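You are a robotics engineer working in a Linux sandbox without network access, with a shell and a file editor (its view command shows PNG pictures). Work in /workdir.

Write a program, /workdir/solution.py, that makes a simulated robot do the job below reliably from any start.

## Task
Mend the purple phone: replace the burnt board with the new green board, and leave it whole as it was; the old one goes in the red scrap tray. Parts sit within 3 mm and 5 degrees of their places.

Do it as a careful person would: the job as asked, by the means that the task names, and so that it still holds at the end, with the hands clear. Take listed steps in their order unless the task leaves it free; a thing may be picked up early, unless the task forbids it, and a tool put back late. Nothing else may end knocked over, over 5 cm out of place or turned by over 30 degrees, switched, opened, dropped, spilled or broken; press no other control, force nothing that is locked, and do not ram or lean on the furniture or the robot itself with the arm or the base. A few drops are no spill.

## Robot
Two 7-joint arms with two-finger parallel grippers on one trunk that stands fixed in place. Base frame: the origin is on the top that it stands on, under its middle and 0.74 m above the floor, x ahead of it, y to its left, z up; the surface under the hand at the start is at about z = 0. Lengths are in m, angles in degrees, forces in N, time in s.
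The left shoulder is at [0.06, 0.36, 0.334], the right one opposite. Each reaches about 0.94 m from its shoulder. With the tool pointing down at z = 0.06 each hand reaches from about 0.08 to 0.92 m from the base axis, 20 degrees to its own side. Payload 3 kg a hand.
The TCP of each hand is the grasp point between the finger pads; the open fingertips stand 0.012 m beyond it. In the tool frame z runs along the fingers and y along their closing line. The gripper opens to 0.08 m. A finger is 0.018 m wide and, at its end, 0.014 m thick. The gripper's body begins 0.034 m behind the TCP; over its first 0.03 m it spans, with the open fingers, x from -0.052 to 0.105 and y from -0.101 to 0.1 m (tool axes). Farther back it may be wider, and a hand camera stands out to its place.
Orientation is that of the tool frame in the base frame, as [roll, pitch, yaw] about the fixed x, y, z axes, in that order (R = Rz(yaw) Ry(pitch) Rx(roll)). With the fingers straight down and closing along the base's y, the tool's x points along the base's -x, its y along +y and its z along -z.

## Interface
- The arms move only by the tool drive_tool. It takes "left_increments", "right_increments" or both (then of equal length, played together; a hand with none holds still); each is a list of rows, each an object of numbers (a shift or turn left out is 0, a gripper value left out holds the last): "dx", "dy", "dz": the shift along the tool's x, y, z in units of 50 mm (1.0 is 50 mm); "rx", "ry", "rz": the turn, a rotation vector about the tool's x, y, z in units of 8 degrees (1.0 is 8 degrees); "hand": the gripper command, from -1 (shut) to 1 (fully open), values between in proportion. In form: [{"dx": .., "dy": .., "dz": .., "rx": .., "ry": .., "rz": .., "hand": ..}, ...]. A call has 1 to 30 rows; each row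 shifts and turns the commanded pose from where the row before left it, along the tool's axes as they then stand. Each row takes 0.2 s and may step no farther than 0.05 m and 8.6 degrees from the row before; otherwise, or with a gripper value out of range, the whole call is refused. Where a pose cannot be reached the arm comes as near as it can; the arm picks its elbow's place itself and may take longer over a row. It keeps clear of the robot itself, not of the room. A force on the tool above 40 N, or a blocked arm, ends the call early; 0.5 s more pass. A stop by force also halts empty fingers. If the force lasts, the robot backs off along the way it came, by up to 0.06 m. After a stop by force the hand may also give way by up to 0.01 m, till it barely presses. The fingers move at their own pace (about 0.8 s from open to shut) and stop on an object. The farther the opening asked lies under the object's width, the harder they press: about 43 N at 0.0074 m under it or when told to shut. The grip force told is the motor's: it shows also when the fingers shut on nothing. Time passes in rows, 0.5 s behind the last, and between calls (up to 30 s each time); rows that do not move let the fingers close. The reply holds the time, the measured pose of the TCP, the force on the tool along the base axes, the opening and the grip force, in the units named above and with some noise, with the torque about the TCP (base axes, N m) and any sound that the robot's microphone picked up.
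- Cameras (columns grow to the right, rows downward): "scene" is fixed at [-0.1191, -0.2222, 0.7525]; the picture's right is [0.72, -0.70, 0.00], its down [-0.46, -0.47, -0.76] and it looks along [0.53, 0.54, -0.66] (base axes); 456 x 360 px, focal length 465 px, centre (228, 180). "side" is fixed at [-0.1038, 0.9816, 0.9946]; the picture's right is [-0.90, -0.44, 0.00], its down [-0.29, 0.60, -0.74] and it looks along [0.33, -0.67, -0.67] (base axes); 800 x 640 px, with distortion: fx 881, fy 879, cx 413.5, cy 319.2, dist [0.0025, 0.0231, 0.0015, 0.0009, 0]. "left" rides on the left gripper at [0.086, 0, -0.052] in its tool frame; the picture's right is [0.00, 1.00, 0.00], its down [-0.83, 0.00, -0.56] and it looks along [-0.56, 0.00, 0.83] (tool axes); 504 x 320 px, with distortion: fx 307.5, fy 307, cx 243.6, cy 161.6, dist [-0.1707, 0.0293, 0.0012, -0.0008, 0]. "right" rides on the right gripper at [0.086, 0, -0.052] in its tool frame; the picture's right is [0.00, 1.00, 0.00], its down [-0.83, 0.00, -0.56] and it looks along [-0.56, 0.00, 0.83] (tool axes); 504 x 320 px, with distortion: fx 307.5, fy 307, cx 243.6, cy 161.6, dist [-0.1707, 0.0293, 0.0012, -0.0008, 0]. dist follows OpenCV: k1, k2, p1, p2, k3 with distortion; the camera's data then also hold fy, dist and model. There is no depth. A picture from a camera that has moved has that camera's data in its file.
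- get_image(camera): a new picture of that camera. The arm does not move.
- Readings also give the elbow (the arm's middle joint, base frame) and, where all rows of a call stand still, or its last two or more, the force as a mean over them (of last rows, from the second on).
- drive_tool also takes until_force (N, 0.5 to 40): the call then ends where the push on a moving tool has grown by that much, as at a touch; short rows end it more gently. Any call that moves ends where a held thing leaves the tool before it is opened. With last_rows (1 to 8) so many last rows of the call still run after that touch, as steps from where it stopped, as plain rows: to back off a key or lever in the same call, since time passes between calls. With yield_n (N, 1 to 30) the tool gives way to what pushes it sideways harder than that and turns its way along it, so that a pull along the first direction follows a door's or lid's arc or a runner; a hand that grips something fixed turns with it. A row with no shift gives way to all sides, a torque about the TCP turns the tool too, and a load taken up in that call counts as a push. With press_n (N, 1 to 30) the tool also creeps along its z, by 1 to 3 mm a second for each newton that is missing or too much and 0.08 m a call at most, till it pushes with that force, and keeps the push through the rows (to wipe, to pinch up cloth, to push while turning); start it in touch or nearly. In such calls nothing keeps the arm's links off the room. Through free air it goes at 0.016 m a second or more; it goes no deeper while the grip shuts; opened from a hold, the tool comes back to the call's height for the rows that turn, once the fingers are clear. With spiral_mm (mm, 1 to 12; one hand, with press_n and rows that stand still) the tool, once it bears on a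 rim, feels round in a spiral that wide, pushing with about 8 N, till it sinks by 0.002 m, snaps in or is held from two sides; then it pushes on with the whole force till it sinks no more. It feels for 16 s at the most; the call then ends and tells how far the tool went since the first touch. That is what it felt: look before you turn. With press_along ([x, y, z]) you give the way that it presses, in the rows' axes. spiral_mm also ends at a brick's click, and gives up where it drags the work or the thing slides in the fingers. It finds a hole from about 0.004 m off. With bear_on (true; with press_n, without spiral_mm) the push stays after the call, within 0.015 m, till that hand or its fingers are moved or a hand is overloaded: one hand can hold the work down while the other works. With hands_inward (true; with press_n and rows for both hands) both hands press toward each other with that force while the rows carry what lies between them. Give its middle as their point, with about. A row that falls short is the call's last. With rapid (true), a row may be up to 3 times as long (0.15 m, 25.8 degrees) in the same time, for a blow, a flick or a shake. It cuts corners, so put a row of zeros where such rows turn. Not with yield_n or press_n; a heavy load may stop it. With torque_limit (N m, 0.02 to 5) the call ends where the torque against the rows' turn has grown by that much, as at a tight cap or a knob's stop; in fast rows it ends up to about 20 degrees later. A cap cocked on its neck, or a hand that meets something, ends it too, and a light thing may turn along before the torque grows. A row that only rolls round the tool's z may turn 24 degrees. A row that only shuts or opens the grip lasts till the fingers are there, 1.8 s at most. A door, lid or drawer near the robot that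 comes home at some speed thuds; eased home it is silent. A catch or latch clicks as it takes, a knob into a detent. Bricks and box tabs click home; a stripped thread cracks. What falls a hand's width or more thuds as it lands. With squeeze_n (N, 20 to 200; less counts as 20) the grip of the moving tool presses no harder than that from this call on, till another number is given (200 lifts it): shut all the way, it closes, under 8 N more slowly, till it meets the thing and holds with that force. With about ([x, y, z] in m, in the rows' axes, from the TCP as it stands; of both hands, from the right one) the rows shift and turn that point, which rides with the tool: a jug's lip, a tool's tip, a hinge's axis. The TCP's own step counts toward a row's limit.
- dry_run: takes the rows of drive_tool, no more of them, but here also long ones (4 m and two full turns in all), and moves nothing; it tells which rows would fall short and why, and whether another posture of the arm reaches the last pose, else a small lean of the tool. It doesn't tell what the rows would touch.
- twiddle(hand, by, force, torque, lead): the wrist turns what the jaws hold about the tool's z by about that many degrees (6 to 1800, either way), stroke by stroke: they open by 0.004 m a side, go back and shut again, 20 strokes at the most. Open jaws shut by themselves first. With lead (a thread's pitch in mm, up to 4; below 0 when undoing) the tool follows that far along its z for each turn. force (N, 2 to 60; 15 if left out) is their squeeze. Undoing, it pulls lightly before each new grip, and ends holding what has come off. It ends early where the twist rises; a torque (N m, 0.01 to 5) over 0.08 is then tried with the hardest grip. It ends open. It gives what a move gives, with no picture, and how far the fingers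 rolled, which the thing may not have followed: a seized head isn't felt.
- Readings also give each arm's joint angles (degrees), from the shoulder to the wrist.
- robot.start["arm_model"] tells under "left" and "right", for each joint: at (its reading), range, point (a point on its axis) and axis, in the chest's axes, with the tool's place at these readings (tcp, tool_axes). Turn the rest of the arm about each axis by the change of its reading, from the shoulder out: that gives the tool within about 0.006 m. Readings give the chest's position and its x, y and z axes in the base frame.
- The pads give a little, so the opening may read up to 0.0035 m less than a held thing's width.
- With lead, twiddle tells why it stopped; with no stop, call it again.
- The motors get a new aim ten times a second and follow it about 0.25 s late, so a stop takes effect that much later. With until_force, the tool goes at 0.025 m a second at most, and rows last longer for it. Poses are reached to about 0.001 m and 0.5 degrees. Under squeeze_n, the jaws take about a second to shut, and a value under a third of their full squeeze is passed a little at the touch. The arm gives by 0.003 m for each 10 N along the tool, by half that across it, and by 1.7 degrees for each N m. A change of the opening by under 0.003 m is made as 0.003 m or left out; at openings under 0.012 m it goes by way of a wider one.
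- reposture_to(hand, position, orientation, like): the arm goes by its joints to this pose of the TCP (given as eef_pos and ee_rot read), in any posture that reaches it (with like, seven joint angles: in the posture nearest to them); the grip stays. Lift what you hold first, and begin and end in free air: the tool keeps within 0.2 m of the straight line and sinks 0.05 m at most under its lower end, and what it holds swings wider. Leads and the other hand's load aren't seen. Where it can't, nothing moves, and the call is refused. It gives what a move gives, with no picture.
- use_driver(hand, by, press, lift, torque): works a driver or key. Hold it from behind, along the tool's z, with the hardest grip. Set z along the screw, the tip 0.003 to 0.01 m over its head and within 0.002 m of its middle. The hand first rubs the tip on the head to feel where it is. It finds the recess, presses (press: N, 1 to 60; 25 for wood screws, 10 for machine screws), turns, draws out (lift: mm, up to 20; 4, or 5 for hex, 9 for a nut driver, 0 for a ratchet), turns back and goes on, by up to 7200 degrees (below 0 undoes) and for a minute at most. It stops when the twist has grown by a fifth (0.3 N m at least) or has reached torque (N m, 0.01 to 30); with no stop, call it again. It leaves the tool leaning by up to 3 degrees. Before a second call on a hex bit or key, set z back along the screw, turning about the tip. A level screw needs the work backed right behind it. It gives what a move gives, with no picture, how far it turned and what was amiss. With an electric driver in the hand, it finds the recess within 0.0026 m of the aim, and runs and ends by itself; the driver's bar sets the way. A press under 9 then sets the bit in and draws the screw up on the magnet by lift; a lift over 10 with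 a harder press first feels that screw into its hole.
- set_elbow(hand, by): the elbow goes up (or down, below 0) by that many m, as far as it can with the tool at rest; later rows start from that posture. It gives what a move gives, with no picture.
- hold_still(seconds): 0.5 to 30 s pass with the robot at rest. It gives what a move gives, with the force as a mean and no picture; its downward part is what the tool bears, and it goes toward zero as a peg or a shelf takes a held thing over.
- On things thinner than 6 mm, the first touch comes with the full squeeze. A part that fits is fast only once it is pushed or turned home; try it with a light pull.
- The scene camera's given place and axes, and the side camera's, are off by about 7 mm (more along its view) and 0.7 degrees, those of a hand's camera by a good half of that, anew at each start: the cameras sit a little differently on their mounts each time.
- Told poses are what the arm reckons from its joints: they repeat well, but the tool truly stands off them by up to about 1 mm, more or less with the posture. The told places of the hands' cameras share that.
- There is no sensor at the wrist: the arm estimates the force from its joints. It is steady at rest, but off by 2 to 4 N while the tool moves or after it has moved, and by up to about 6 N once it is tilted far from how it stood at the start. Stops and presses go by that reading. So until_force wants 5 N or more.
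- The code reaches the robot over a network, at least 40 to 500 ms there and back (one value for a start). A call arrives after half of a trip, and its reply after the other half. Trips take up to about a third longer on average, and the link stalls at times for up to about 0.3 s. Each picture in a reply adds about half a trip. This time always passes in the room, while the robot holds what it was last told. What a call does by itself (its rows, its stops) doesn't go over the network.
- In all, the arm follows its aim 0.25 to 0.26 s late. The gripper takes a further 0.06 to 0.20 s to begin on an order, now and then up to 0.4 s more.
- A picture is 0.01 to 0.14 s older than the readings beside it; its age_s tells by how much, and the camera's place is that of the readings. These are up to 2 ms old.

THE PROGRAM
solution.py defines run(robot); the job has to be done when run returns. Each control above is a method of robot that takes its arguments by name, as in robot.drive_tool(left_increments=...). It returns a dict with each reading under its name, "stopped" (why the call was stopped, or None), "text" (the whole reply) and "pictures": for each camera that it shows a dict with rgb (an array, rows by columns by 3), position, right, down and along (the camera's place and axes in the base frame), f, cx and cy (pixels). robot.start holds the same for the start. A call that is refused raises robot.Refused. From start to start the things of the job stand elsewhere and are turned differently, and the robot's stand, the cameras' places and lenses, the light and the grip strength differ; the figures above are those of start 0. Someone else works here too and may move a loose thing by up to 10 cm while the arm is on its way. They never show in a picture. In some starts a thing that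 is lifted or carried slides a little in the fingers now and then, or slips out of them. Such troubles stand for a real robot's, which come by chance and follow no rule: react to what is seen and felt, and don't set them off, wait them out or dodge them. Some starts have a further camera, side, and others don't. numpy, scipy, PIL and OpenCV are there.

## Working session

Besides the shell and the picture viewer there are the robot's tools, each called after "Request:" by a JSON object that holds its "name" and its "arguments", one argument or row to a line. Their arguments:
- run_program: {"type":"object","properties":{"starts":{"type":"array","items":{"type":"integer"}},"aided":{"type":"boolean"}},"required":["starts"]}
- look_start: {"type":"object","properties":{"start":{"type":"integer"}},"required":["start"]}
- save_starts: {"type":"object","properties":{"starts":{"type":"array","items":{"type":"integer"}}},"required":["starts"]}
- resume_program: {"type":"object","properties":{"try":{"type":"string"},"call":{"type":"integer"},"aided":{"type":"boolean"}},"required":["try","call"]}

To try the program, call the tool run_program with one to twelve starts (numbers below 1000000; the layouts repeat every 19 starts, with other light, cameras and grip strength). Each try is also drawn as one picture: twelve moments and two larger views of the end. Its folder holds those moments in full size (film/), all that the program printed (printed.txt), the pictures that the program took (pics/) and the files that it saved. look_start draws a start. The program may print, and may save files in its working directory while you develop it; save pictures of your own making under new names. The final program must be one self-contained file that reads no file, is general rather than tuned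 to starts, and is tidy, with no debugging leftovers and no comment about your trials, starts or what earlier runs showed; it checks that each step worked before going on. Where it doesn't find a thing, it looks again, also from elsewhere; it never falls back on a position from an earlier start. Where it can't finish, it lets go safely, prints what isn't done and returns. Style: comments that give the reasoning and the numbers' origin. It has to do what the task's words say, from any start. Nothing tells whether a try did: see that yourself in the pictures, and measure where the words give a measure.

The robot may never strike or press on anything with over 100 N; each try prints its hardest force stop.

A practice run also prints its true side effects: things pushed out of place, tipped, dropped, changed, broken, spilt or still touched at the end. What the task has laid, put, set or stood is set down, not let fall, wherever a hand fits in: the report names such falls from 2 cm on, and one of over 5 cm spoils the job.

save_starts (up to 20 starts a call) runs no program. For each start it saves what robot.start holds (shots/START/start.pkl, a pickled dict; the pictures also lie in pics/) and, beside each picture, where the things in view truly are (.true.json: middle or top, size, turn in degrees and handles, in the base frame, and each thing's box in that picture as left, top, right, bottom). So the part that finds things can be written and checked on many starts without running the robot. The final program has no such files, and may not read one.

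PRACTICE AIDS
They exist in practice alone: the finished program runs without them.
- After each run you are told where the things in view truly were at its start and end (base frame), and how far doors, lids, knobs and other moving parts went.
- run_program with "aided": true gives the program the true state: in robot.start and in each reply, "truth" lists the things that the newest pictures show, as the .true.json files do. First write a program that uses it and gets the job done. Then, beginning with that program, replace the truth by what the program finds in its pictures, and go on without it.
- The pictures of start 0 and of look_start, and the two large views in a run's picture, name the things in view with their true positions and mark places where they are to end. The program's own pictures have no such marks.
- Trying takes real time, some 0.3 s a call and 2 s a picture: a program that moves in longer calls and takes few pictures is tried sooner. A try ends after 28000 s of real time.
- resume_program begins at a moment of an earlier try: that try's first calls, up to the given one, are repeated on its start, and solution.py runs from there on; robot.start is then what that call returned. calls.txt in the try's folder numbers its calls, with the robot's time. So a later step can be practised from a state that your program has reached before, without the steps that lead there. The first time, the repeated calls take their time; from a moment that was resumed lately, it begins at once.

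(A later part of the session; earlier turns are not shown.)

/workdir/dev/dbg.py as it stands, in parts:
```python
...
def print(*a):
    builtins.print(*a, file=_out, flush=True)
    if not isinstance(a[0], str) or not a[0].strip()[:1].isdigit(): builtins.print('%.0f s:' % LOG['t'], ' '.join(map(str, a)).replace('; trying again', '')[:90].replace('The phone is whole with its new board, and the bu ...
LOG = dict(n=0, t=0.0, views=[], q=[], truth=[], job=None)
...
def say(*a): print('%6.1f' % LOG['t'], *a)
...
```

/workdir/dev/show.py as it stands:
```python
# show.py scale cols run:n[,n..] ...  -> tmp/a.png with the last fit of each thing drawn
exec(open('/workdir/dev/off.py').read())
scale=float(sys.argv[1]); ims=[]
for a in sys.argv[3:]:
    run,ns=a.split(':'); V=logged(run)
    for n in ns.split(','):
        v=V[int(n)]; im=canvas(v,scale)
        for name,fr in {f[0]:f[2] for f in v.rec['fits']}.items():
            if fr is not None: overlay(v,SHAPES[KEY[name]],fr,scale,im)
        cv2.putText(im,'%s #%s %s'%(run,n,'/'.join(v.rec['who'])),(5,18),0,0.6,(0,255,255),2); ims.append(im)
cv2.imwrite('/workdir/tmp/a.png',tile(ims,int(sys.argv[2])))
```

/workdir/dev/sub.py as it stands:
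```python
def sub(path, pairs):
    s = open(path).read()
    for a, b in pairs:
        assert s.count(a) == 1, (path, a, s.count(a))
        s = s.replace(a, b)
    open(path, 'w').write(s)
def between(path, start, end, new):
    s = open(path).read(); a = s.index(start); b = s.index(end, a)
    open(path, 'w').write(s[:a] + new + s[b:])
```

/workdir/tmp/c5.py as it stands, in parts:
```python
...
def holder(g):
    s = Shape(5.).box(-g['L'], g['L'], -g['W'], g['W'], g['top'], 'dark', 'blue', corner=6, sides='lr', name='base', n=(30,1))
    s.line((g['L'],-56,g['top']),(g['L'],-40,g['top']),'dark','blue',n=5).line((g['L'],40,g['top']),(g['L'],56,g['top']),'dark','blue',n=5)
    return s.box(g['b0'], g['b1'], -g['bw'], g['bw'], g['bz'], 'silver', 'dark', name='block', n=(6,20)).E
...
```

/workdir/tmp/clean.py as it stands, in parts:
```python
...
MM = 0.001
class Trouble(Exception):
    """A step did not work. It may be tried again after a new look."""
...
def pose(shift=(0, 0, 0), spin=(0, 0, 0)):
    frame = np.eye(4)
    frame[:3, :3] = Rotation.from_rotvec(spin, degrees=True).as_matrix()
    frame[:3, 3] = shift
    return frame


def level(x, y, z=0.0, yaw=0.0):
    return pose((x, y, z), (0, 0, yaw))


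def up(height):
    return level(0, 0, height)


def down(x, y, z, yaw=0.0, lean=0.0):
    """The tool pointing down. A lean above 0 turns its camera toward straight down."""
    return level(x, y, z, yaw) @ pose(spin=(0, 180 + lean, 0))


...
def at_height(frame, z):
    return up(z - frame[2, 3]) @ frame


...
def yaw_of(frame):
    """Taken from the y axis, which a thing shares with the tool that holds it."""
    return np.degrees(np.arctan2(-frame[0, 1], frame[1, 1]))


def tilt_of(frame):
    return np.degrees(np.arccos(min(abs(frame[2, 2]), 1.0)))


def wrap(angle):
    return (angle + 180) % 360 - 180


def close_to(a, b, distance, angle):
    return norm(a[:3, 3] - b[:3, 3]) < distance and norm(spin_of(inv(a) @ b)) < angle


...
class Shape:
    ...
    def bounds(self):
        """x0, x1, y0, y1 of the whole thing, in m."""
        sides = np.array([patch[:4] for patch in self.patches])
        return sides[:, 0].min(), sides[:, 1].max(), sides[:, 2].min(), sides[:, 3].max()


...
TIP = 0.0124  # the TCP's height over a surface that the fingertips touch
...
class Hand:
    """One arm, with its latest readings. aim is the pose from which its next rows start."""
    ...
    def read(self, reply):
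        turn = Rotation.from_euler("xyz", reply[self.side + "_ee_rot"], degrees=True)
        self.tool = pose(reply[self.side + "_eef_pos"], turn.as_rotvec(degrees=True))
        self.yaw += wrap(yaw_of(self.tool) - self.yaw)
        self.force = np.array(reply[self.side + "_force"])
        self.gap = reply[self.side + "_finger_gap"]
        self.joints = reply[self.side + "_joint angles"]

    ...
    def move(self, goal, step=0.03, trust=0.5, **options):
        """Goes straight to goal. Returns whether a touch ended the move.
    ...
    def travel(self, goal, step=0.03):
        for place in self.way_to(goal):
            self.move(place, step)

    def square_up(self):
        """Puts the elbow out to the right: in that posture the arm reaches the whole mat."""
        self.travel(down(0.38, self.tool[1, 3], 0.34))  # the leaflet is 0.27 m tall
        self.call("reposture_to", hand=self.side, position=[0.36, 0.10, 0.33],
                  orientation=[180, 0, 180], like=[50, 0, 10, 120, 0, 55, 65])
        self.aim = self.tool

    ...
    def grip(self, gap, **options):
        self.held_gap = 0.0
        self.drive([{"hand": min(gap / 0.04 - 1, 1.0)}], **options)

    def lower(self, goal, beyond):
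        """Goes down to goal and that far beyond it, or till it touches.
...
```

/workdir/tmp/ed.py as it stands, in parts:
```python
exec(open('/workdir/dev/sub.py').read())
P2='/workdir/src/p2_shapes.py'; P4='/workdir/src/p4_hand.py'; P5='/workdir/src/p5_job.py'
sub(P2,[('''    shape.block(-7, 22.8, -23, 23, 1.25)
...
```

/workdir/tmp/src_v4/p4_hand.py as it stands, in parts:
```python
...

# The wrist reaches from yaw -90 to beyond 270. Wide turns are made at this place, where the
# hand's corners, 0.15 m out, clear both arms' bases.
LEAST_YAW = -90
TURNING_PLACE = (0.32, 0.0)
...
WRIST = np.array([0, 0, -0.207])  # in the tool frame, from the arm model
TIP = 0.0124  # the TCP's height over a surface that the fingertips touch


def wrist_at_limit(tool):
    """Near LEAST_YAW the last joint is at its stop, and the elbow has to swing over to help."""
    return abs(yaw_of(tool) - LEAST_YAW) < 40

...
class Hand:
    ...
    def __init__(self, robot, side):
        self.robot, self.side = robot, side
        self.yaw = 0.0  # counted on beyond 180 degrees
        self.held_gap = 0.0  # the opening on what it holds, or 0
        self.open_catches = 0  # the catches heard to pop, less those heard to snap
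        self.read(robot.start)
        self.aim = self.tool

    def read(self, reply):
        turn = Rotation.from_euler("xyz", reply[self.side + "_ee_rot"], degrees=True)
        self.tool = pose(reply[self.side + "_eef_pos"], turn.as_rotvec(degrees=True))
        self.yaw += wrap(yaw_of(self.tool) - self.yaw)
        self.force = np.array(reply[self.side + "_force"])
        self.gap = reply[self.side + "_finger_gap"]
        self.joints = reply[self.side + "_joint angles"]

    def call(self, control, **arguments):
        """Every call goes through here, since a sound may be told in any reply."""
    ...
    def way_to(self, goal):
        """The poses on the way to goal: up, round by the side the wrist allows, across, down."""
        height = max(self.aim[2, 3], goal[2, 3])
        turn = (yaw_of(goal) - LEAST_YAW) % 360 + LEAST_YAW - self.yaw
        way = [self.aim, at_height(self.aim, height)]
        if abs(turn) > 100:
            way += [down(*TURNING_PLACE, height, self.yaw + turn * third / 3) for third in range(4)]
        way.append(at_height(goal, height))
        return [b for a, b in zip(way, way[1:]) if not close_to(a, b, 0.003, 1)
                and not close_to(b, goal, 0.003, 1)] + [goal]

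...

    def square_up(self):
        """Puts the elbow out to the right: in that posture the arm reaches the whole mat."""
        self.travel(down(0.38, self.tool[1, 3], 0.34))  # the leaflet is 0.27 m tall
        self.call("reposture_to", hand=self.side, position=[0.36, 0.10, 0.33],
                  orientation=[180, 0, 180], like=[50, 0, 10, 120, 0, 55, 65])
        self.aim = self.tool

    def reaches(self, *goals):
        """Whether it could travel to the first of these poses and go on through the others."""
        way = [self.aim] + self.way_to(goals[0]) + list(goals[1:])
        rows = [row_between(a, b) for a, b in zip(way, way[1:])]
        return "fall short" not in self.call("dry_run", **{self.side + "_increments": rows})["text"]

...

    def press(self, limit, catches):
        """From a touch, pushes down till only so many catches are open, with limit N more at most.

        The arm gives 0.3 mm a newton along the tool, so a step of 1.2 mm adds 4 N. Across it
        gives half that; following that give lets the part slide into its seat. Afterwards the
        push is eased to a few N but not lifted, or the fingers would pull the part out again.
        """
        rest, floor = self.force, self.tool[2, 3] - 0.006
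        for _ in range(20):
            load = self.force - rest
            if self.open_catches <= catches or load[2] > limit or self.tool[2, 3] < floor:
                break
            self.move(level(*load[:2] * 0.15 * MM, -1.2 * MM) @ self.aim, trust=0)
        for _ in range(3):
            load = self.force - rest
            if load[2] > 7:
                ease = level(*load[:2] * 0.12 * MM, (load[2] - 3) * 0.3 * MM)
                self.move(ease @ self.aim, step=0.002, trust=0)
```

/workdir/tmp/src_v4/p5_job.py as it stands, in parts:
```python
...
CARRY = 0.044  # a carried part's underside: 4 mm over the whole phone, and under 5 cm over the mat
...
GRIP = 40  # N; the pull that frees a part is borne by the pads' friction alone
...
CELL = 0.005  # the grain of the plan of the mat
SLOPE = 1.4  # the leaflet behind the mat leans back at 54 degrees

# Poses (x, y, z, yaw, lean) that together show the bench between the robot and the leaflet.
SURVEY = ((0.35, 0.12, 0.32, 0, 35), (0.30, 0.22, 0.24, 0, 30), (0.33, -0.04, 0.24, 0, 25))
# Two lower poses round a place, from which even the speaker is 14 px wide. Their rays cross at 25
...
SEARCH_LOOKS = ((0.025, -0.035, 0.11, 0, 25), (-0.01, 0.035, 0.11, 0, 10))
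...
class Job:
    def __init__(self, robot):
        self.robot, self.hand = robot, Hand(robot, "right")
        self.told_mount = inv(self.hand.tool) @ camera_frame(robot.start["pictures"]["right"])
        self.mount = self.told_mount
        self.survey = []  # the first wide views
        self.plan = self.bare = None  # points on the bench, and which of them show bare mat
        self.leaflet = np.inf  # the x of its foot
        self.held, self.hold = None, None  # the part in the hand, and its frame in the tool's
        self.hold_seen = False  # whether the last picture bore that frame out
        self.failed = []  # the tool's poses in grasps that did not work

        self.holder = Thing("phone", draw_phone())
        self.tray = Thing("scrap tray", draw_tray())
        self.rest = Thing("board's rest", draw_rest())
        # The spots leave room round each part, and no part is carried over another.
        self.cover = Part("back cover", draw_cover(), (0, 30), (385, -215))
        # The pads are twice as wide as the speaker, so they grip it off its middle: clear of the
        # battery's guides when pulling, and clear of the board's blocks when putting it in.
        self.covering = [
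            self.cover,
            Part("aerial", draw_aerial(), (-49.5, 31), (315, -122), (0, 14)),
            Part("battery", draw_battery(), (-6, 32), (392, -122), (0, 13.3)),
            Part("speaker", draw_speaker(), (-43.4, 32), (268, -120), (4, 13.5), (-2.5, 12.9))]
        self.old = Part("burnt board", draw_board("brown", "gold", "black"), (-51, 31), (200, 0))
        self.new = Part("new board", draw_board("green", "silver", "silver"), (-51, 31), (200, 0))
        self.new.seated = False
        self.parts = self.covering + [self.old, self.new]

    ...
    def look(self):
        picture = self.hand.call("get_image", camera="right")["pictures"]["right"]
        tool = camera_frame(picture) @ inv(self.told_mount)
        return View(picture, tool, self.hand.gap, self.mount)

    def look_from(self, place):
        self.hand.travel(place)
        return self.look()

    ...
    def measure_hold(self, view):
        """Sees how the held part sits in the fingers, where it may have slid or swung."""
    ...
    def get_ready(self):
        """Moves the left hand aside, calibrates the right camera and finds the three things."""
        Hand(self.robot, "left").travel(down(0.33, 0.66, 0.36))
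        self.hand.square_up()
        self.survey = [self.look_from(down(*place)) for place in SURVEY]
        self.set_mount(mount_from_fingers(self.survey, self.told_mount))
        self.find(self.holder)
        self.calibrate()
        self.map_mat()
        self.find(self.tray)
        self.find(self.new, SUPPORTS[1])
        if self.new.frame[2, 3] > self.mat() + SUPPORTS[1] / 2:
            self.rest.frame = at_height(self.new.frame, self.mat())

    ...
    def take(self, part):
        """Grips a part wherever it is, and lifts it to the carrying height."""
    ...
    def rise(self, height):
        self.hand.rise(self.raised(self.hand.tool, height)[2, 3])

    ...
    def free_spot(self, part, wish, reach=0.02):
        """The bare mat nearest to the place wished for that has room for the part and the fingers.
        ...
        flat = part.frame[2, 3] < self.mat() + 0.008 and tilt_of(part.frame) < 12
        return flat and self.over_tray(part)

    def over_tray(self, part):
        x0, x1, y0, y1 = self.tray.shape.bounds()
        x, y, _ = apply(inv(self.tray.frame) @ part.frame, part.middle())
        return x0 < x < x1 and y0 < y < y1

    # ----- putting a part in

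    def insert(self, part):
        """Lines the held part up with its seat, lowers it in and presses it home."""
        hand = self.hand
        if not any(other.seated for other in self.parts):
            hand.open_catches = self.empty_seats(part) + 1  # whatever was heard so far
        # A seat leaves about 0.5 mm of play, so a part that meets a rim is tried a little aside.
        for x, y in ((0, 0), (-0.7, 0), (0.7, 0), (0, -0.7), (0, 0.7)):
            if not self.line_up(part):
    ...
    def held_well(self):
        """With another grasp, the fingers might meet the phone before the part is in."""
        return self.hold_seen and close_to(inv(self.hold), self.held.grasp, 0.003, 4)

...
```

Request:
{"name": "run_program", "arguments": {
  "starts": [0],
  "aided": true
}}

```text
start 0: the program ran to its end; ended at 44 s after 25 calls; force stops 0; side effects: none; picture: runs/042_start0/film.png
truly, at the start (base frame, m): new green board middle [0.239, 0.234, 0.016], turned -79.0 degrees; purple back cover middle [0.325, 0.1, 0.035], turned -90.0 degrees; scrap top [0.38, 0.255, 0.004], turned -90.0 degrees; leaflet middle [0.582, 0.171, 0.133], turned -93.0 degrees; red scrap tray middle [0.38, 0.255, 0.01], turned -90.0 degrees; clamped phone middle [0.329, 0.1, 0.019], turned -90.0 degrees; port board rest middle [0.237, 0.234, 0.007], turned -79.0 degrees
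truly, at the end (base frame, m): new green board middle [0.239, 0.234, 0.016], turned -79.0 degrees; purple back cover middle [0.325, 0.1, 0.035], turned -90.0 degrees; scrap top [0.38, 0.255, 0.004], turned -90.0 degrees; clamped phone middle [0.329, 0.1, 0.019], turned -90.0 degrees; port board rest middle [0.237, 0.234, 0.007], turned -79.0 degrees; green battery cell middle [0.286, -0.305, 0.013], turned -90.0 degrees; green battery cell middle [0.248, -0.305, 0.013], turned -90.0 degrees; white cell rest middle [0.305, -0.305, 0.003], turned -90.0 degrees; green battery cell middle [0.324, -0.305, 0.013], turned -90.0 degrees; red scrap tray middle [0.38, 0.255, 0.01], turned -90.0 degrees; green battery cell middle [0.362, -0.305, 0.013], turned -90.0 degrees; orange bank lid middle [0.415, -0.47, 0.007], turned -90.0 degrees; orange bank shell middle [0.315, -0.48, 0.006], turned -90.0 degrees; leaflet middle [0.619, -0.48, 0.133], turned -90.0 degrees; leaflet middle [0.582, 0.171, 0.133], turned -93.0 degrees; white torch plate middle [0.255, -0.607, 0.015], turned -90.0 degrees
left {'at': [-8.76, -29.46, 0.04, 148.21, 0.02, 61.26, -8.75], 'range': [[-164.0, 164.0], [-99.0, 99.0], [-164.0, 164.0], [6.0, 174.0], [-164.0, 164.0], [-33.0, 179.0], [-209.0, 119.0]], 'point': [[0.06, 0.36, 0.0], [0.06, 0.36, 0.0], [-0.0936, 0.3363, 0.2752], [-0.0226, 0.3472, 0.3158], [0.3494, 0.4044, 0.2034], [0.3494, 0.4044, 0.2034], [0.4364, 0.4177, 0.0964]], 'axis': [[0.0, 0.0, -1.0], [-0.1524, 0.9883, 0.0], [0.486, 0.0749, -0.8707], [-0.1518, 0.9884, 0.0003], [-0.8666, -0.1332, 0.481], [-0.1519, 0.9884, 0.0], [0.0001, 0.0, 1.0]], 'slides': [False, False, False, False, False, False, False], 'tcp': [0.4364, 0.4177, -0.0036], 'tool_axes': [[-1.0, 0.0002, 0.0001], [0.0002, 1.0, 0.0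], [-0.0001, 0.0, -1.0]]}
right {'at': [35.25, 15.48, 4.13, 94.96, -1.16, 69.55, 39.68], 'range': [[-164.0, 164.0], [-99.0, 99.0], [-164.0, 164.0], [6.0, 174.0], [-164.0, 164.0], [-33.0, 179.0], [-209.0, 119.0]], 'point': [[0.06, -0.36, 0.0], [0.06, -0.36, 0.0], [0.1289, -0.3113, 0.3046], [0.1902, -0.2607, 0.2826], [0.4906, -0.014, 0.2261], [0.4906, -0.014, 0.2261], [0.5584, 0.0422, 0.1191]], 'axis': [[0.0, 0.0, 1.0], [-0.5771, 0.8167, 0.0], [0.218, 0.1541, 0.9637], [-0.6323, 0.7745, 0.0192], [0.7218, 0.598, -0.3485], [-0.6379, 0.7701, 0.0003], [0.0005, 0.0008, -1.0]], 'slides': [False, False, False, False, False, False, False], 'tcp': [0.5585, 0.0423, 0.0191], 'tool_axes': [[-1.0, 0.0008, -0.0005], [0.0008, 1.0, 0.0008], [0.0005, 0.0008, -1.0]]}
right [400.0 -10.0 220.0 yaw 90.0 tilt 90.0] joints [26.2, 8.8, -1.4, 150.6, 113.4, 81.6, -116.2] F [ 2.4  0.8 -0.3] miss [ 0.2  0.4  0.   0.   0.1 -0.2]
left [400.0 90.0 220.0 yaw -90.0 tilt 90.0] joints [5.4, 6.1, 6.0, 155.0, 100.5, 85.8, -116.6] F [1.2 1.8 4.4] miss [ 0.4 -0.   0.1  0.   0.   0.1]
at 0.03 [  0.   -0.3 -29.9   0.1   0.1   0.1] [1.7 4.2 4.1] [ 2.4  0.8 -0.3]
at 0.01 [  0.1  -0.  -10.7   0.1   0.1   0. ] [1.4 4.5 5.8] [ 2.4  0.8 -0.3]
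at 0.0 [ 0.1  0.8 -2.6  0.1  0.   0. ] [ 0.1 10.9  4.7] [ 2.4  0.8 -0.3]
at -0.005 [-0.1  1.6  2.6 -0.1 -0.1 -0.1] [ 3.7 22.1  3.2] [ 2.4  0.8 -0.3]
right [360.0 -450.0 330.0 yaw -0.0 tilt 0.0] joints [-51.9, -50.7, 31.2, 156.6, 25.3, 71.7, -39.2] F [ 0.4 -0.1  0.6] miss [ 0.1 -0.3 -0.1 -0.3 -0.   0.3]
left [270.0 -20.0 150.0 yaw -45.0 tilt 0.0] joints [43.8, 0.3, 17.3, 150.1, -0.3, 29.6, 16.2] F [-1.1  2.9 -1.2] miss [ 0.1  0.1  0.4 -0.  -0.1  0. ]
[46.1, 16.2, 12.5, 148.8, -12.9, 15.7, 25.5]
```

```bash
cd /workdir; cat > tmp/edit.py <<'E'
exec(open('/workdir/dev/sub.py').read())
sub('/workdir/src/p5_job.py', [
('''        self.robot, self.hand = robot, Hand(robot, "right")
''','''        self.robot, self.hand, self.helper = robot, Hand(robot, "right"), Hand(robot, "left")
'''),
('''        Hand(self.robot, "left").travel(down(0.33, 0.66, 0.36))
''','''        self.helper.travel(down(*LEFT_PARKED))
'''),
('''SLOPE = 1.4  # the leaflet behind the mat leans back at 54 degrees
''','''SLOPE = 1.4  # the leaflet behind the mat leans back at 54 degrees
LEFT_PARKED = (0.33, 0.66, 0.36)
MEETING = (0.40, 0.0, 0.22)  # here both hands can lie level and point at each other
'''),
('close_to(inv(self.hold), self.held.grasp, 0.003, 4)','close_to(inv(self.hold), self.held.grasp, 0.004, 4)'),
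('(4, 13.5), (-2.5, 12.9))]','(4, 13.5), (-2.5, 13.2))]'),
('''    # ----- putting a part in
''','''    def turn_over(self, part):
        """Passes the held part to the left hand, which lays it on the mat the other way up.

        The hands point at each other. The left fingers close crosswise to the right ones or, on a
        part too long for that, beside them. They end 1 mm beyond it, to hold even a thin edge.
        """
        right, left = self.hand, self.helper
        x0, x1, y0, y1 = part.shape.bounds()
        turn = 90 * round(yaw_of(inv(self.hold)) / 90)
        width = y1 - y0 if turn % 180 else x1 - x0
        grasp = down((x0 + x1) / 2, 0, TIP - MM, -turn - 90)
        if width > 0.07:
            width, grasp = y1 - y0, down(np.copysign(0.025, self.hold[0, 3]), 0, TIP - MM, -turn)
        flip = pose((0, 0, part.shape.blocks[0][4]), (180, 0, 0))
        spot = self.free_spot(part, part.frame[:2, 3], 0.06)
        meeting = level(*MEETING) @ pose(spin=(90, 0, 0)) @ level(0, 0, 0, -turn)

        right.travel(down(*MEETING))
        right.move(meeting @ inv(self.hold))
        self.measure_hold(self.look())
        goal = part.frame @ flip @ grasp
        left.grip(width + 0.015)
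        left.move(down(MEETING[0], 0.3, 0.34, -45))
        left.move(goal @ up(-0.1))
        left.move(goal @ up(-0.02))
        left.move(goal, step=0.003, until_force=8)
        left.grip(width - 0.02, squeeze_n=GRIP)
        print('left gap', left.gap, width, left.force, right.force, left.joints, right.joints)
        self.look()
        left.held_gap, self.held = left.gap, None
        right.grip(right.gap + 0.012)
        right.move(right.aim @ up(-0.1))
        right.move(down(MEETING[0], -0.3, 0.3))
        left.move(at_height(spot @ grasp, MEETING[2]))
        left.lower(spot @ grasp, 0.002)
        left.grip(left.gap + 0.008)
        left.aim = left.tool
        left.rise(0.1)
        left.travel(down(*LEFT_PARKED))
        part.frame = spot

    # ----- putting a part in
''')])
E
python tmp/edit.py; cat > dev/h2.py <<'E'


def run(robot):
    job = Job(robot); job.get_ready()
    try:
        for part in job.covering + [job.old, job.new]:
            job.take(part)
            part.frame = level(*(part.spot + (0, job.holder.frame[1, 3])))
            job.turn_over(part)
            builtins.print(part.name, LOG['t'], job.hand.joints, job.helper.joints)
            job.hand.grip(0.08)
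            job.look_from(part.frame @ down(0, 0, 0.07, 0, 20))
            job.look_from(part.frame @ down(*SEARCH_LOOKS[0]))
    finally:
        pickle.dump(LOG['views'], open('views.pkl', 'wb'))
E
dev/build.sh dev/h2.py
```

```text
1440 tmp/clean.py
```

Request:
{"name": "run_program", "arguments": {
  "starts": [0],
  "aided": true
}}

```text
start 0: the program crashed; ended at 108 s after 59 calls; force stops 1, the hardest at 54 N; side effects: none; picture: runs/043_start0/film.png
truly, at the start (base frame, m): new green board middle [0.239, 0.234, 0.016], turned -79.0 degrees; purple back cover middle [0.325, 0.1, 0.035], turned -90.0 degrees; scrap top [0.38, 0.255, 0.004], turned -90.0 degrees; leaflet middle [0.582, 0.171, 0.133], turned -93.0 degrees; red scrap tray middle [0.38, 0.255, 0.01], turned -90.0 degrees; clamped phone middle [0.329, 0.1, 0.019], turned -90.0 degrees; port board rest middle [0.237, 0.234, 0.007], turned -79.0 degrees
truly, at the end (base frame, m): new green board middle [0.239, 0.234, 0.016], turned -79.0 degrees; silver battery pack middle [0.319, 0.1, 0.035], turned -90.0 degrees; black aerial cover middle [0.276, 0.1, 0.035], turned -90.0 degrees; purple back cover middle [0.382, -0.115, 0.005], turned 89.0 degrees; scrap top [0.38, 0.255, 0.004], turned -90.0 degrees; green battery cell middle [0.362, -0.305, 0.013], turned -90.0 degrees; green battery cell middle [0.324, -0.305, 0.013], turned -90.0 degrees; clamped phone middle [0.329, 0.1, 0.019], turned -90.0 degrees; green battery cell middle [0.286, -0.305, 0.013], turned -90.0 degrees; white cell rest middle [0.305, -0.305, 0.003], turned -90.0 degrees; green battery cell middle [0.248, -0.305, 0.013], turned -90.0 degrees; orange bank lid middle [0.415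, -0.47, 0.007], turned -90.0 degrees; leaflet middle [0.619, -0.48, 0.133], turned -90.0 degrees; leaflet middle [0.582, 0.171, 0.133], turned -93.0 degrees; orange bank shell middle [0.315, -0.48, 0.006], turned -90.0 degrees; red scrap tray middle [0.38, 0.255, 0.01], turned -90.0 degrees
78 s: left gap 0.057 0.058 [1.2 2.8 5.7] [ 2.5  0.9 -0.8] [32.1, 11.6, -7.9, 146.3, 113.6, 82.1,
107 s: LIMIT ['turn_over']
Traceback (most recent call last):
  File "solution.py", line 1533, in run
    job.turn_over(part)
    ~~~~~~~~~~~~~^^^^^^
  File "solution.py", line 1294, in turn_over
    left.travel(down(*LEFT_PARKED))
    ~~~~~~~~~~~^^^^^^^^^^^^^^^^^^^^
  File "solution.py", line 707, in travel
    self.move(place, step)
    ~~~~~~~~~^^^^^^^^^^^^^
  File "solution.py", line 685, in move
    if self.drive(rows_between(self.aim, goal, step), **options):
       ~~~~~~~~~~^^^^^^^^^^^^^^^^^^^^^^^^^^^^^^^^^^^^^^^^^^^^^^^
  File "solution.py", line 675, in drive
    raise Trouble(stopped)
<run_path>.Trouble: stopped in row 8 (left hand): the force on the tool passed its limit at 54 N (the readings are from after the stop) (hand on the other arm); the commanded pose is now the measured one
```

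```bash
cd /workdir; cat > tmp/edit.py <<'E'
exec(open('/workdir/dev/sub.py').read())
sub('/workdir/src/p5_job.py', [
('''        right.move(down(MEETING[0], -0.3, 0.3))
''','''        right.move(down(MEETING[0], -0.3, 0.34))
        right.move(down(0.33, -0.66, 0.36))
'''),
('''        left.travel(down(*LEFT_PARKED))
        part.frame = spot
''','''        left.travel(down(*LEFT_PARKED))
        right.square_up()
        part.frame = spot
''')])
E
python tmp/edit.py; dev/build.sh dev/h2.py
```

```text
1442 tmp/clean.py
```

Request:
{"name": "run_program", "arguments": {
  "starts": [0],
  "aided": true
}}

```text
start 0: the program crashed; ended at 117 s after 63 calls; force stops 0; side effects: none; picture: runs/044_start0/film.png
truly, at the start (base frame, m): new green board middle [0.239, 0.234, 0.016], turned -79.0 degrees; purple back cover middle [0.325, 0.1, 0.035], turned -90.0 degrees; scrap top [0.38, 0.255, 0.004], turned -90.0 degrees; leaflet middle [0.582, 0.171, 0.133], turned -93.0 degrees; red scrap tray middle [0.38, 0.255, 0.01], turned -90.0 degrees; clamped phone middle [0.329, 0.1, 0.019], turned -90.0 degrees; port board rest middle [0.237, 0.234, 0.007], turned -79.0 degrees
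truly, at the end (base frame, m): new green board middle [0.239, 0.234, 0.016], turned -79.0 degrees; silver battery pack middle [0.319, 0.1, 0.035], turned -90.0 degrees; black aerial cover middle [0.276, 0.1, 0.035], turned -90.0 degrees; purple back cover middle [0.383, -0.117, 0.005], turned 90.0 degrees; scrap top [0.38, 0.255, 0.004], turned -90.0 degrees; blue contact plate middle [0.255, -0.645, 0.015], turned -90.0 degrees; black socket plate middle [0.255, -0.683, 0.015], turned -90.0 degrees; grey foam pad middle [0.414, -0.655, 0.015], turned -90.0 degrees; white torch plate middle [0.255, -0.607, 0.015], turned -90.0 degrees; power board rest middle [0.345, -0.63, 0.007], turned -90.0 degrees; clamped phone middle [0.329, 0.1, 0.019], turned -90.0 degrees; grey plate rest middle [0.255, -0.645, 0.005], turned -90.0 degrees; foam pad rest middle [0.445, -0.655, 0.007], turned -90.0 degrees; grey foam pad middle [0.476, -0.655, 0.015], turned -90.0 degrees; orange bank shell middle [0.315, -0.48, 0.006], turned -90.0 degrees; orange bank lid middle [0.415, -0.47, 0.007], turned -90.0 degrees
76 s: left gap 0.057 0.058 [1.9 3.5 5.4] [ 2.5  0.8 -0.8] [32.0, 11.7, -8.0, 146.5, 113.7, 82.8,
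Traceback (most recent call last):
  File "solution.py", line 1535, in run
    job.turn_over(part)
    ~~~~~~~~~~~~~^^^^^^
  File "solution.py", line 1295, in turn_over
    left.travel(down(*LEFT_PARKED))
    ~~~~~~~~~~~^^^^^^^^^^^^^^^^^^^^
  File "solution.py", line 707, in travel
    self.move(place, step)
    ~~~~~~~~~^^^^^^^^^^^^^
  File "solution.py", line 692, in move
    raise Trouble("the arm fell short")
<run_path>.Trouble: the arm fell short
```

```bash
cd /workdir; tail -22 runs/044_start0/calls.txt | cut -c1-200; tail -8 runs/044_start0/log.txt | cut -c1-250
```

```text
42 62.1 s get_image
43 63.5 s drive_tool
44 66.9 s drive_tool
45 70.7 s drive_tool
46 72.1 s drive_tool
47 74.3 s drive_tool
48 75.7 s drive_tool
49 76.0 s get_image
50 77.5 s drive_tool
51 79.2 s drive_tool
52 82.7 s drive_tool
53 86.3 s drive_tool
54 89.7 s drive_tool
55 98.5 s drive_tool
56 101.9 s drive_tool
57 103.6 s drive_tool
58 106.2 s drive_tool
59 108.8 s drive_tool
60 109.9 s drive_tool
61 111.7 s drive_tool
62 116.0 s drive_tool
63 117.0 s drive_tool
  32.3 TAKE back cover
  42.1   #8 take/approach see phone 0.94 [325.7 100.2 0.1 yaw -0.0 tilt 0.0] d [ 0.2 -0.2 -0.1  0.  -0.  -0. ] T ([0.329, 0.1, 0.019], 0.0, 0)
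  48.0   #9 take/approach see phone 0.94 [326.0 100.3 -0.1 yaw 0.0 tilt 0.0] d [ 0.3  0.1 -0.2  0.  -0.   0. ] T ([0.329, 0.1, 0.019], 0.0, 0)
  52.8     heard: pop -> open 1
  53.8   #10 take see back cover 0.99 [325.6 99.4 43.1 yaw 0.0 tilt 0.0] d [-0.4 -0.  -0.4  0.1  0.2  0. ] T ([0.325, 0.099, 0.048], 0.0, 0)
  53.8     gap 57.3 hold [ 0.3  0.   0.5 -0.1 -0.2 -0. ] F [-0.1 -0.9 -1.8]
  61.8   #11 turn_over see back cover 0.99 [399.9 2.2 221.3 yaw -52.1 tilt 89.9] d [ 0.2 -0.  -0.5  0.   0.1 -0. ] T ([0.399, -0.005, 0.22], -57.0, 90)
left gap 0.057 0.058 [1.9 3.5 5.4] [ 2.5  0.8 -0.8] [32.0, 11.7, -8.0, 146.5, 113.7, 82.8, -69.0] [28.3, 8.4, -4.1, 150.9, 113.1, 81.9, -70.6]
```

View /workdir/runs/044_start0/film.png

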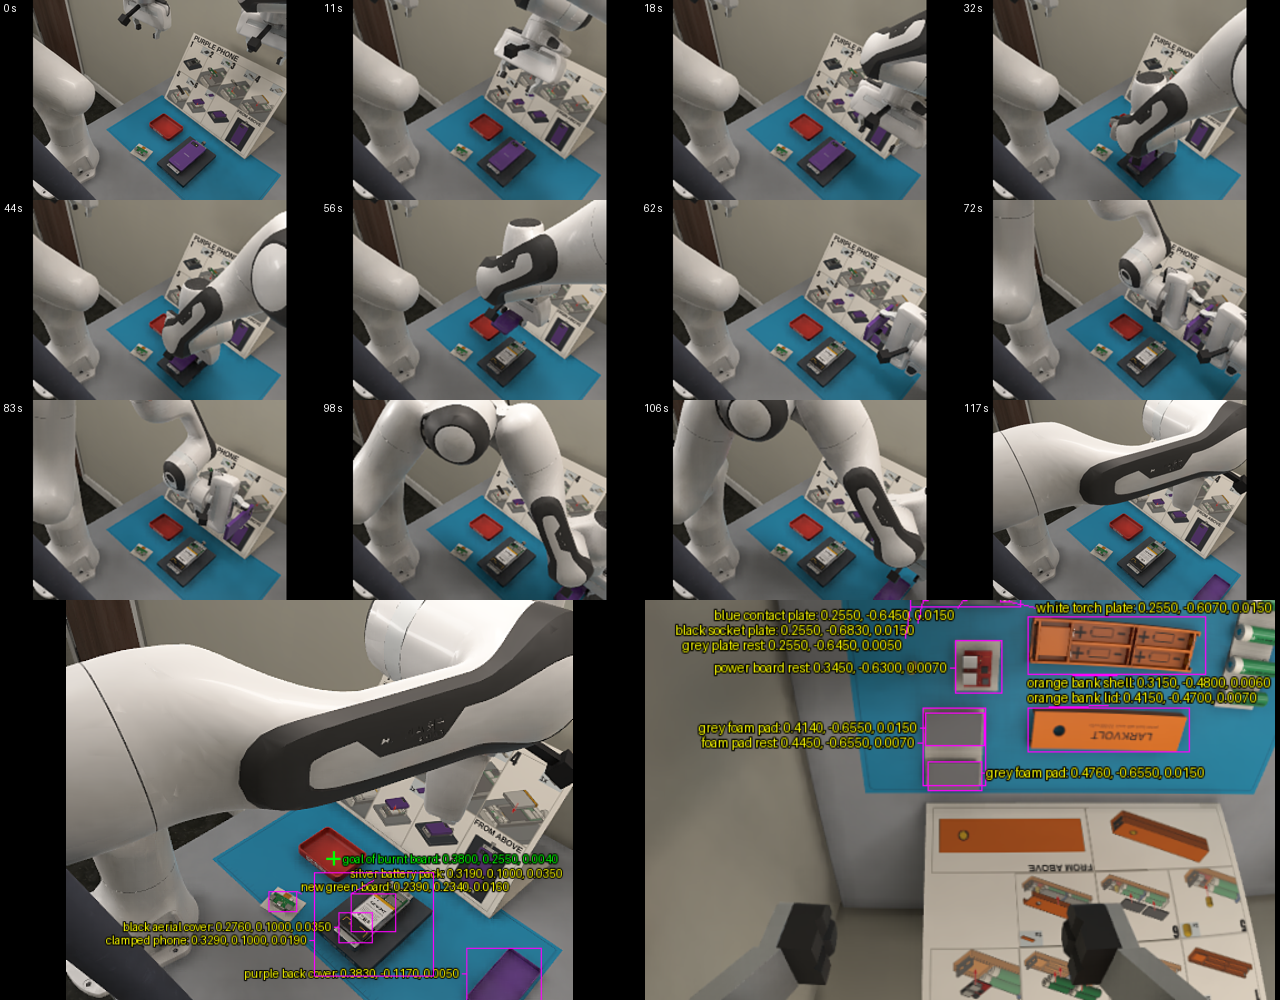

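```bash
cd /workdir; cat > tmp/edit.py <<'E'
exec(open('/workdir/dev/sub.py').read())
sub('/workdir/src/p4_hand.py', [
('''# The wrist reaches from yaw -90 to beyond 270. Wide turns are made at this place, where the
# hand's corners, 0.15 m out, clear both arms' bases.
''','''# The figures here are the right arm's; the left arm is its mirror image.
# The wrist reaches from yaw -90 to beyond 270. Wide turns are made at this place, where the
# hand's corners, 0.15 m out, clear both arms' bases.
'''),
('''TIP = 0.0124  # the TCP's height over a surface that the fingertips touch
''','''TIP = 0.0124  # the TCP's height over a surface that the fingertips touch
# Places above the leaflet, which is 0.27 m tall, with joint angles that have the elbow up and a
# little outward. From the first the arm reaches the whole mat; at the second it is out of the way.
READY = ((0.36, 0.10, 0.33), (50, 0, 10, 120, 0, 55, 65))
PARKED = ((0.33, -0.66, 0.36), (-48, -20, 0, 130, 0, 70, -48))
'''),
('''        self.robot, self.side = robot, side
''','''        self.robot, self.side = robot, side
        self.mirror = np.array([1, 1 if side == "right" else -1, 1])
'''),
('''        self.yaw += wrap(yaw_of(self.tool) - self.yaw)
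''','''        if abs(self.tool[2, 1]) < 0.7:  # an upright y axis tells no yaw
            self.yaw += wrap(yaw_of(self.tool) - self.yaw)
'''),
('''        turn = (yaw_of(goal) - LEAST_YAW) % 360 + LEAST_YAW - self.yaw
''','''        least = LEAST_YAW * self.mirror[1]
        turn = (yaw_of(goal) - least) % (360 * self.mirror[1]) + least - self.yaw
'''),
])
between('/workdir/src/p4_hand.py', '    def square_up(self):', '    def reaches(', '''    def settle(self, place, joints):
        """Rises, and goes by its joints to READY or PARKED."""
        self.travel(down(0.38, self.tool[1, 3], 0.34))
        self.call("reposture_to", hand=self.side, position=(place * self.mirror).tolist(),
                  orientation=[180, 0, 180], like=list(joints))
        self.aim = self.tool

''')
sub('/workdir/src/p4_hand.py', [
('''    def press(self, limit, catches):
''','''    def let_go(self):
        """Opens a little. What it still holds is first lowered till it touches."""
        if self.held_gap:
            upright = down(*self.aim[:3, 3], self.yaw)
            self.move(upright if tilt_of(self.aim) > 45 else self.aim, trust=0)
            self.move(at_height(self.aim, TIP), step=0.001, trust=0, until_force=8)
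        self.grip(self.gap + 0.008)
        self.aim = self.tool

    def press(self, limit, catches):
''')])
sub('/workdir/src/p5_job.py', [
('LEFT_PARKED = (0.33, 0.66, 0.36)\n',''),
('''        self.helper.travel(down(*LEFT_PARKED))
        self.hand.square_up()
''','''        self.helper.travel(down(*PARKED[0] * self.helper.mirror))
        self.hand.settle(*READY)
'''),
('self.hand.square_up()','self.hand.settle(*READY)'),
])
between('/workdir/src/p5_job.py', '    def turn_over(self, part):', '    # ----- putting a part in', '''    def turn_over(self, part):
        """Passes the held part to the left hand, which lays it on the mat the other way up."""
        right, left = self.hand, self.helper
        spot = self.free_spot(part, part.frame[:2, 3], 0.06)
        try:
            goal = spot @ self.hand_over(part)
            part.frame = spot
            right.settle(*PARKED)
            left.settle(*READY)
            left.travel(up(CARRY) @ goal)
            left.lower(goal, 0.002)
            left.grip(left.gap)
        finally:
            left.let_go()
            left.move(left.aim @ up(-0.1))
            left.settle(*PARKED)
            right.settle(*READY)

    def hand_over(self, part):
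        """Returns the left hand's grasp, in the frame that the part has once it is turned over.

        The hands point at each other. The left fingers close crosswise to the right ones or, on a
        part too long for that, beside them. They end 1 mm beyond it, to hold even a thin edge.
        """
        right, left = self.hand, self.helper
        x0, x1, y0, y1 = part.shape.bounds()
        turn = 90 * round(yaw_of(inv(self.hold)) / 90)
        width = y1 - y0 if turn % 180 else x1 - x0
        grasp = down((x0 + x1) / 2, 0, TIP - MM, -turn - 90)
        if width > 0.07:
            width, grasp = y1 - y0, down(np.copysign(0.025, self.hold[0, 3]), 0, TIP - MM, -turn)
        right.travel(down(*MEETING))
        right.move(pose(MEETING, (90, 0, 0)) @ level(0, 0, 0, -turn) @ inv(self.hold))
        self.measure_hold(self.look())
        goal = part.frame @ pose((0, 0, part.shape.blocks[0][4]), (180, 0, 0)) @ grasp
        left.grip(width + 0.015)
        for place in (down(MEETING[0], 0.3, 0.34, -45), goal @ up(-0.1), goal @ up(-0.02)):
            left.move(place)
        if not left.move(goal, step=0.003, until_force=8):
            left.grip(width - 0.02, squeeze_n=GRIP)
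        say('left gap', left.gap, width, left.force, right.force, left.joints, right.joints)
        self.look()
        if abs(left.gap - width) > 0.004:
            raise Trouble("the left hand did not get hold of it")
        left.held_gap, self.held = left.gap, None
        right.grip(right.gap + 0.012)
        right.move(right.aim @ up(-0.1))
        return grasp

''')
E
python tmp/edit.py; grep -n "square_up" src/*.py; dev/build.sh dev/h2.py
```

```text
1464 tmp/clean.py
```

Request:
{"name": "run_program", "arguments": {
  "starts": [0],
  "aided": true
}}

```text
start 0: the program crashed; ended at 216 s after 121 calls; force stops 0; side effects: none; picture: runs/045_start0/film.png
truly, at the start (base frame, m): new green board middle [0.239, 0.234, 0.016], turned -79.0 degrees; purple back cover middle [0.325, 0.1, 0.035], turned -90.0 degrees; scrap top [0.38, 0.255, 0.004], turned -90.0 degrees; leaflet middle [0.582, 0.171, 0.133], turned -93.0 degrees; red scrap tray middle [0.38, 0.255, 0.01], turned -90.0 degrees; clamped phone middle [0.329, 0.1, 0.019], turned -90.0 degrees; port board rest middle [0.237, 0.234, 0.007], turned -79.0 degrees
truly, at the end (base frame, m): 
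back cover 121.5 [36.1, 0.6, 20.9, 118.2, -0.5, 61.4, 57.3] [-46.0, -26.7, -1.8, 141.6, -1.0, 64.9, -47.4]
Traceback (most recent call last):
  File "solution.py", line 1557, in run
    job.turn_over(part)
    ~~~~~~~~~~~~~^^^^^^
  File "solution.py", line 1281, in turn_over
    left.travel(up(CARRY) @ goal)
    ~~~~~~~~~~~^^^^^^^^^^^^^^^^^^
  File "solution.py", line 715, in travel
    self.move(place, step)
    ~~~~~~~~~^^^^^^^^^^^^^
  File "solution.py", line 692, in move
    if self.drive(rows_between(self.aim, goal, step), **options):
       ~~~~~~~~~~^^^^^^^^^^^^^^^^^^^^^^^^^^^^^^^^^^^^^^^^^^^^^^^
  File "solution.py", line 680, in drive
    raise Trouble("it left the fingers")
<run_path>.Trouble: it left the fingers
```

```bash
cd /workdir; tail -14 runs/045_start0/log.txt | cut -c1-250; tail -26 runs/045_start0/calls.txt | tr '\n' ';'; python dev/show.py 1.2 2 045_start0:12,13,18,19
```

```text
  53.9     gap 57.3 hold [ 0.1  0.1  0.9 -0.  -0.1  0. ] F [ 0.4 -0.7 -0.7]
  61.7   #11 turn_over/hand_over see back cover 0.99 [400.7 3.2 220.7 yaw -99.8 tilt 90.0] d [ 0.2 -0.  -1.5  0.   0.  -0. ] T ([0.4, -0.004, 0.22], 265.0, 90)
  75.5 left gap 0.0571 0.058 [2.2 3.2 5.3] [ 3.1  0.7 -0.2] [31.9, 11.7, -7.9, 146.3, 113.3, 82.4, -68.9] [27.7, 8.3, -3.5, 151.0, 113.3, 81.7, -71.0]
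 103.7     stop: stopped in row 13 (left hand): the force on the tool changed by as much as was asked; the  [410.3 -114.7 13.0 yaw 0.1 tilt 0.2] F [1.4 0.  1.4] gap 0.057
 130.8 TAKE aerial
 137.4   #15 take/approach see phone 1.00 [325.7 100.2 -0.0 yaw -0.0 tilt 0.0] d [-0.1  0.  -0.  -0.  -0.  -0. ]
 143.4   #16 take/approach see phone 1.00 [325.6 100.3 0.0 yaw 0.0 tilt 0.0] d [-0.2  0.1  0.  -0.  -0.   0.1]
 148.4     heard: pop -> open 2
 149.4   #17 take see aerial 0.97 [275.8 100.2 42.2 yaw -0.0 tilt 0.1] d [-0.4 -0.1  0.1  0.1 -0.1 -0.2]
 149.4     gap 52.0 hold [ 0.4  0.1 -0.1 -0.1  0.1  0.2] F [-0.2  0.2 -0.6]
 157.4   #18 turn_over/hand_over see aerial 1.00 [400.3 1.4 221.0 yaw -118.8 tilt 90.0] d [-0.1  0.   0.   0.  -0.1 -0.1]
 172.5 left gap 0.0211 0.022 [1.5 3.1 4. ] [ 3.   0.8 -1.5] [29.5, 8.8, -4.0, 150.2, 114.2, 81.6, -160.5] [32.7, 8.7, -8.6, 150.8, 113.1, 82.8, -70.9]
 198.2     heard: thud -> open 0
 198.2     stop: stopped in row 10 (left hand): the held thing left the tool; the commanded pose is now the [315.4 -20.1 83.4 yaw -90.0 tilt 0.1] F [0.8 0.2 1.4] gap 0.0013
96 159.3 s drive_tool;97 162.7 s drive_tool;98 163.8 s drive_tool;99 167.6 s drive_tool;100 169.0 s drive_tool;101 171.2 s drive_tool;102 172.5 s drive_tool;103 172.8 s get_image;104 174.2 s drive_tool;105 175.8 s drive_tool;106 177.4 s drive_tool;107 180.9 s drive_tool;108 183.6 s reposture_to;109 185.2 s drive_tool;110 189.7 s drive_tool;111 192.1 s reposture_to;112 195.6 s drive_tool;113 198.2 s drive_tool;114 199.4 s drive_tool;115 201.1 s drive_tool;116 203.2 s drive_tool;117 206.6 s drive_tool;118 209.9 s reposture_to;119 211.1 s drive_tool;120 212.2 s drive_tool;121 215.8 s reposture_to;
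```

View /workdir/tmp/a.png

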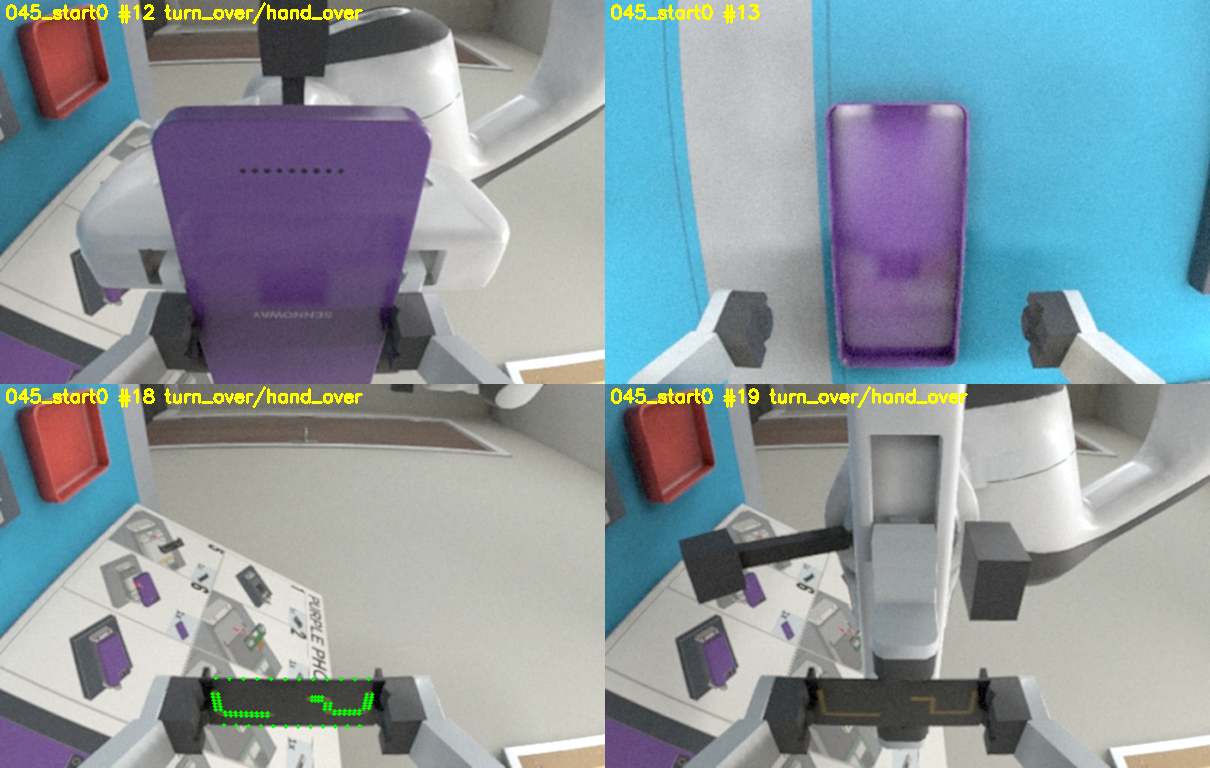

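```bash
cd /workdir; cat > tmp/edit.py <<'E'
exec(open('/workdir/dev/sub.py').read())
sub('/workdir/src/p5_job.py', [
('''            left.settle(*READY)
            left.travel(up(CARRY) @ goal)
''','''            left.move(at_height(goal, MEETING[2]))
            left.move(up(CARRY) @ goal, step=0.02)
'''),
('MEETING = (0.40, 0.0, 0.22)','MEETING = (0.38, 0.0, 0.19)')])
E
python tmp/edit.py; cat > dev/h2.py <<'E'


def run(robot):
    job = Job(robot); job.get_ready()
    try:
        for part in job.covering + [job.old, job.new]:
            job.take(part)
            part.frame = level(*(part.spot + (0, job.holder.frame[1, 3])))
            try: job.turn_over(part)
            except Trouble as e: print('T', part.name, e); job.held = None
            job.hand.grip(0.08)
            job.look_from(part.frame @ down(0, 0, 0.07, 0, 20))
            job.look_from(part.frame @ down(*SEARCH_LOOKS[0]))
            job.look_from(part.frame @ down(*SEARCH_LOOKS[1]))
    finally:
        pickle.dump(LOG['views'], open('views.pkl', 'wb'))
E
dev/build.sh dev/h2.py
```

```text
1464 tmp/clean.py
```

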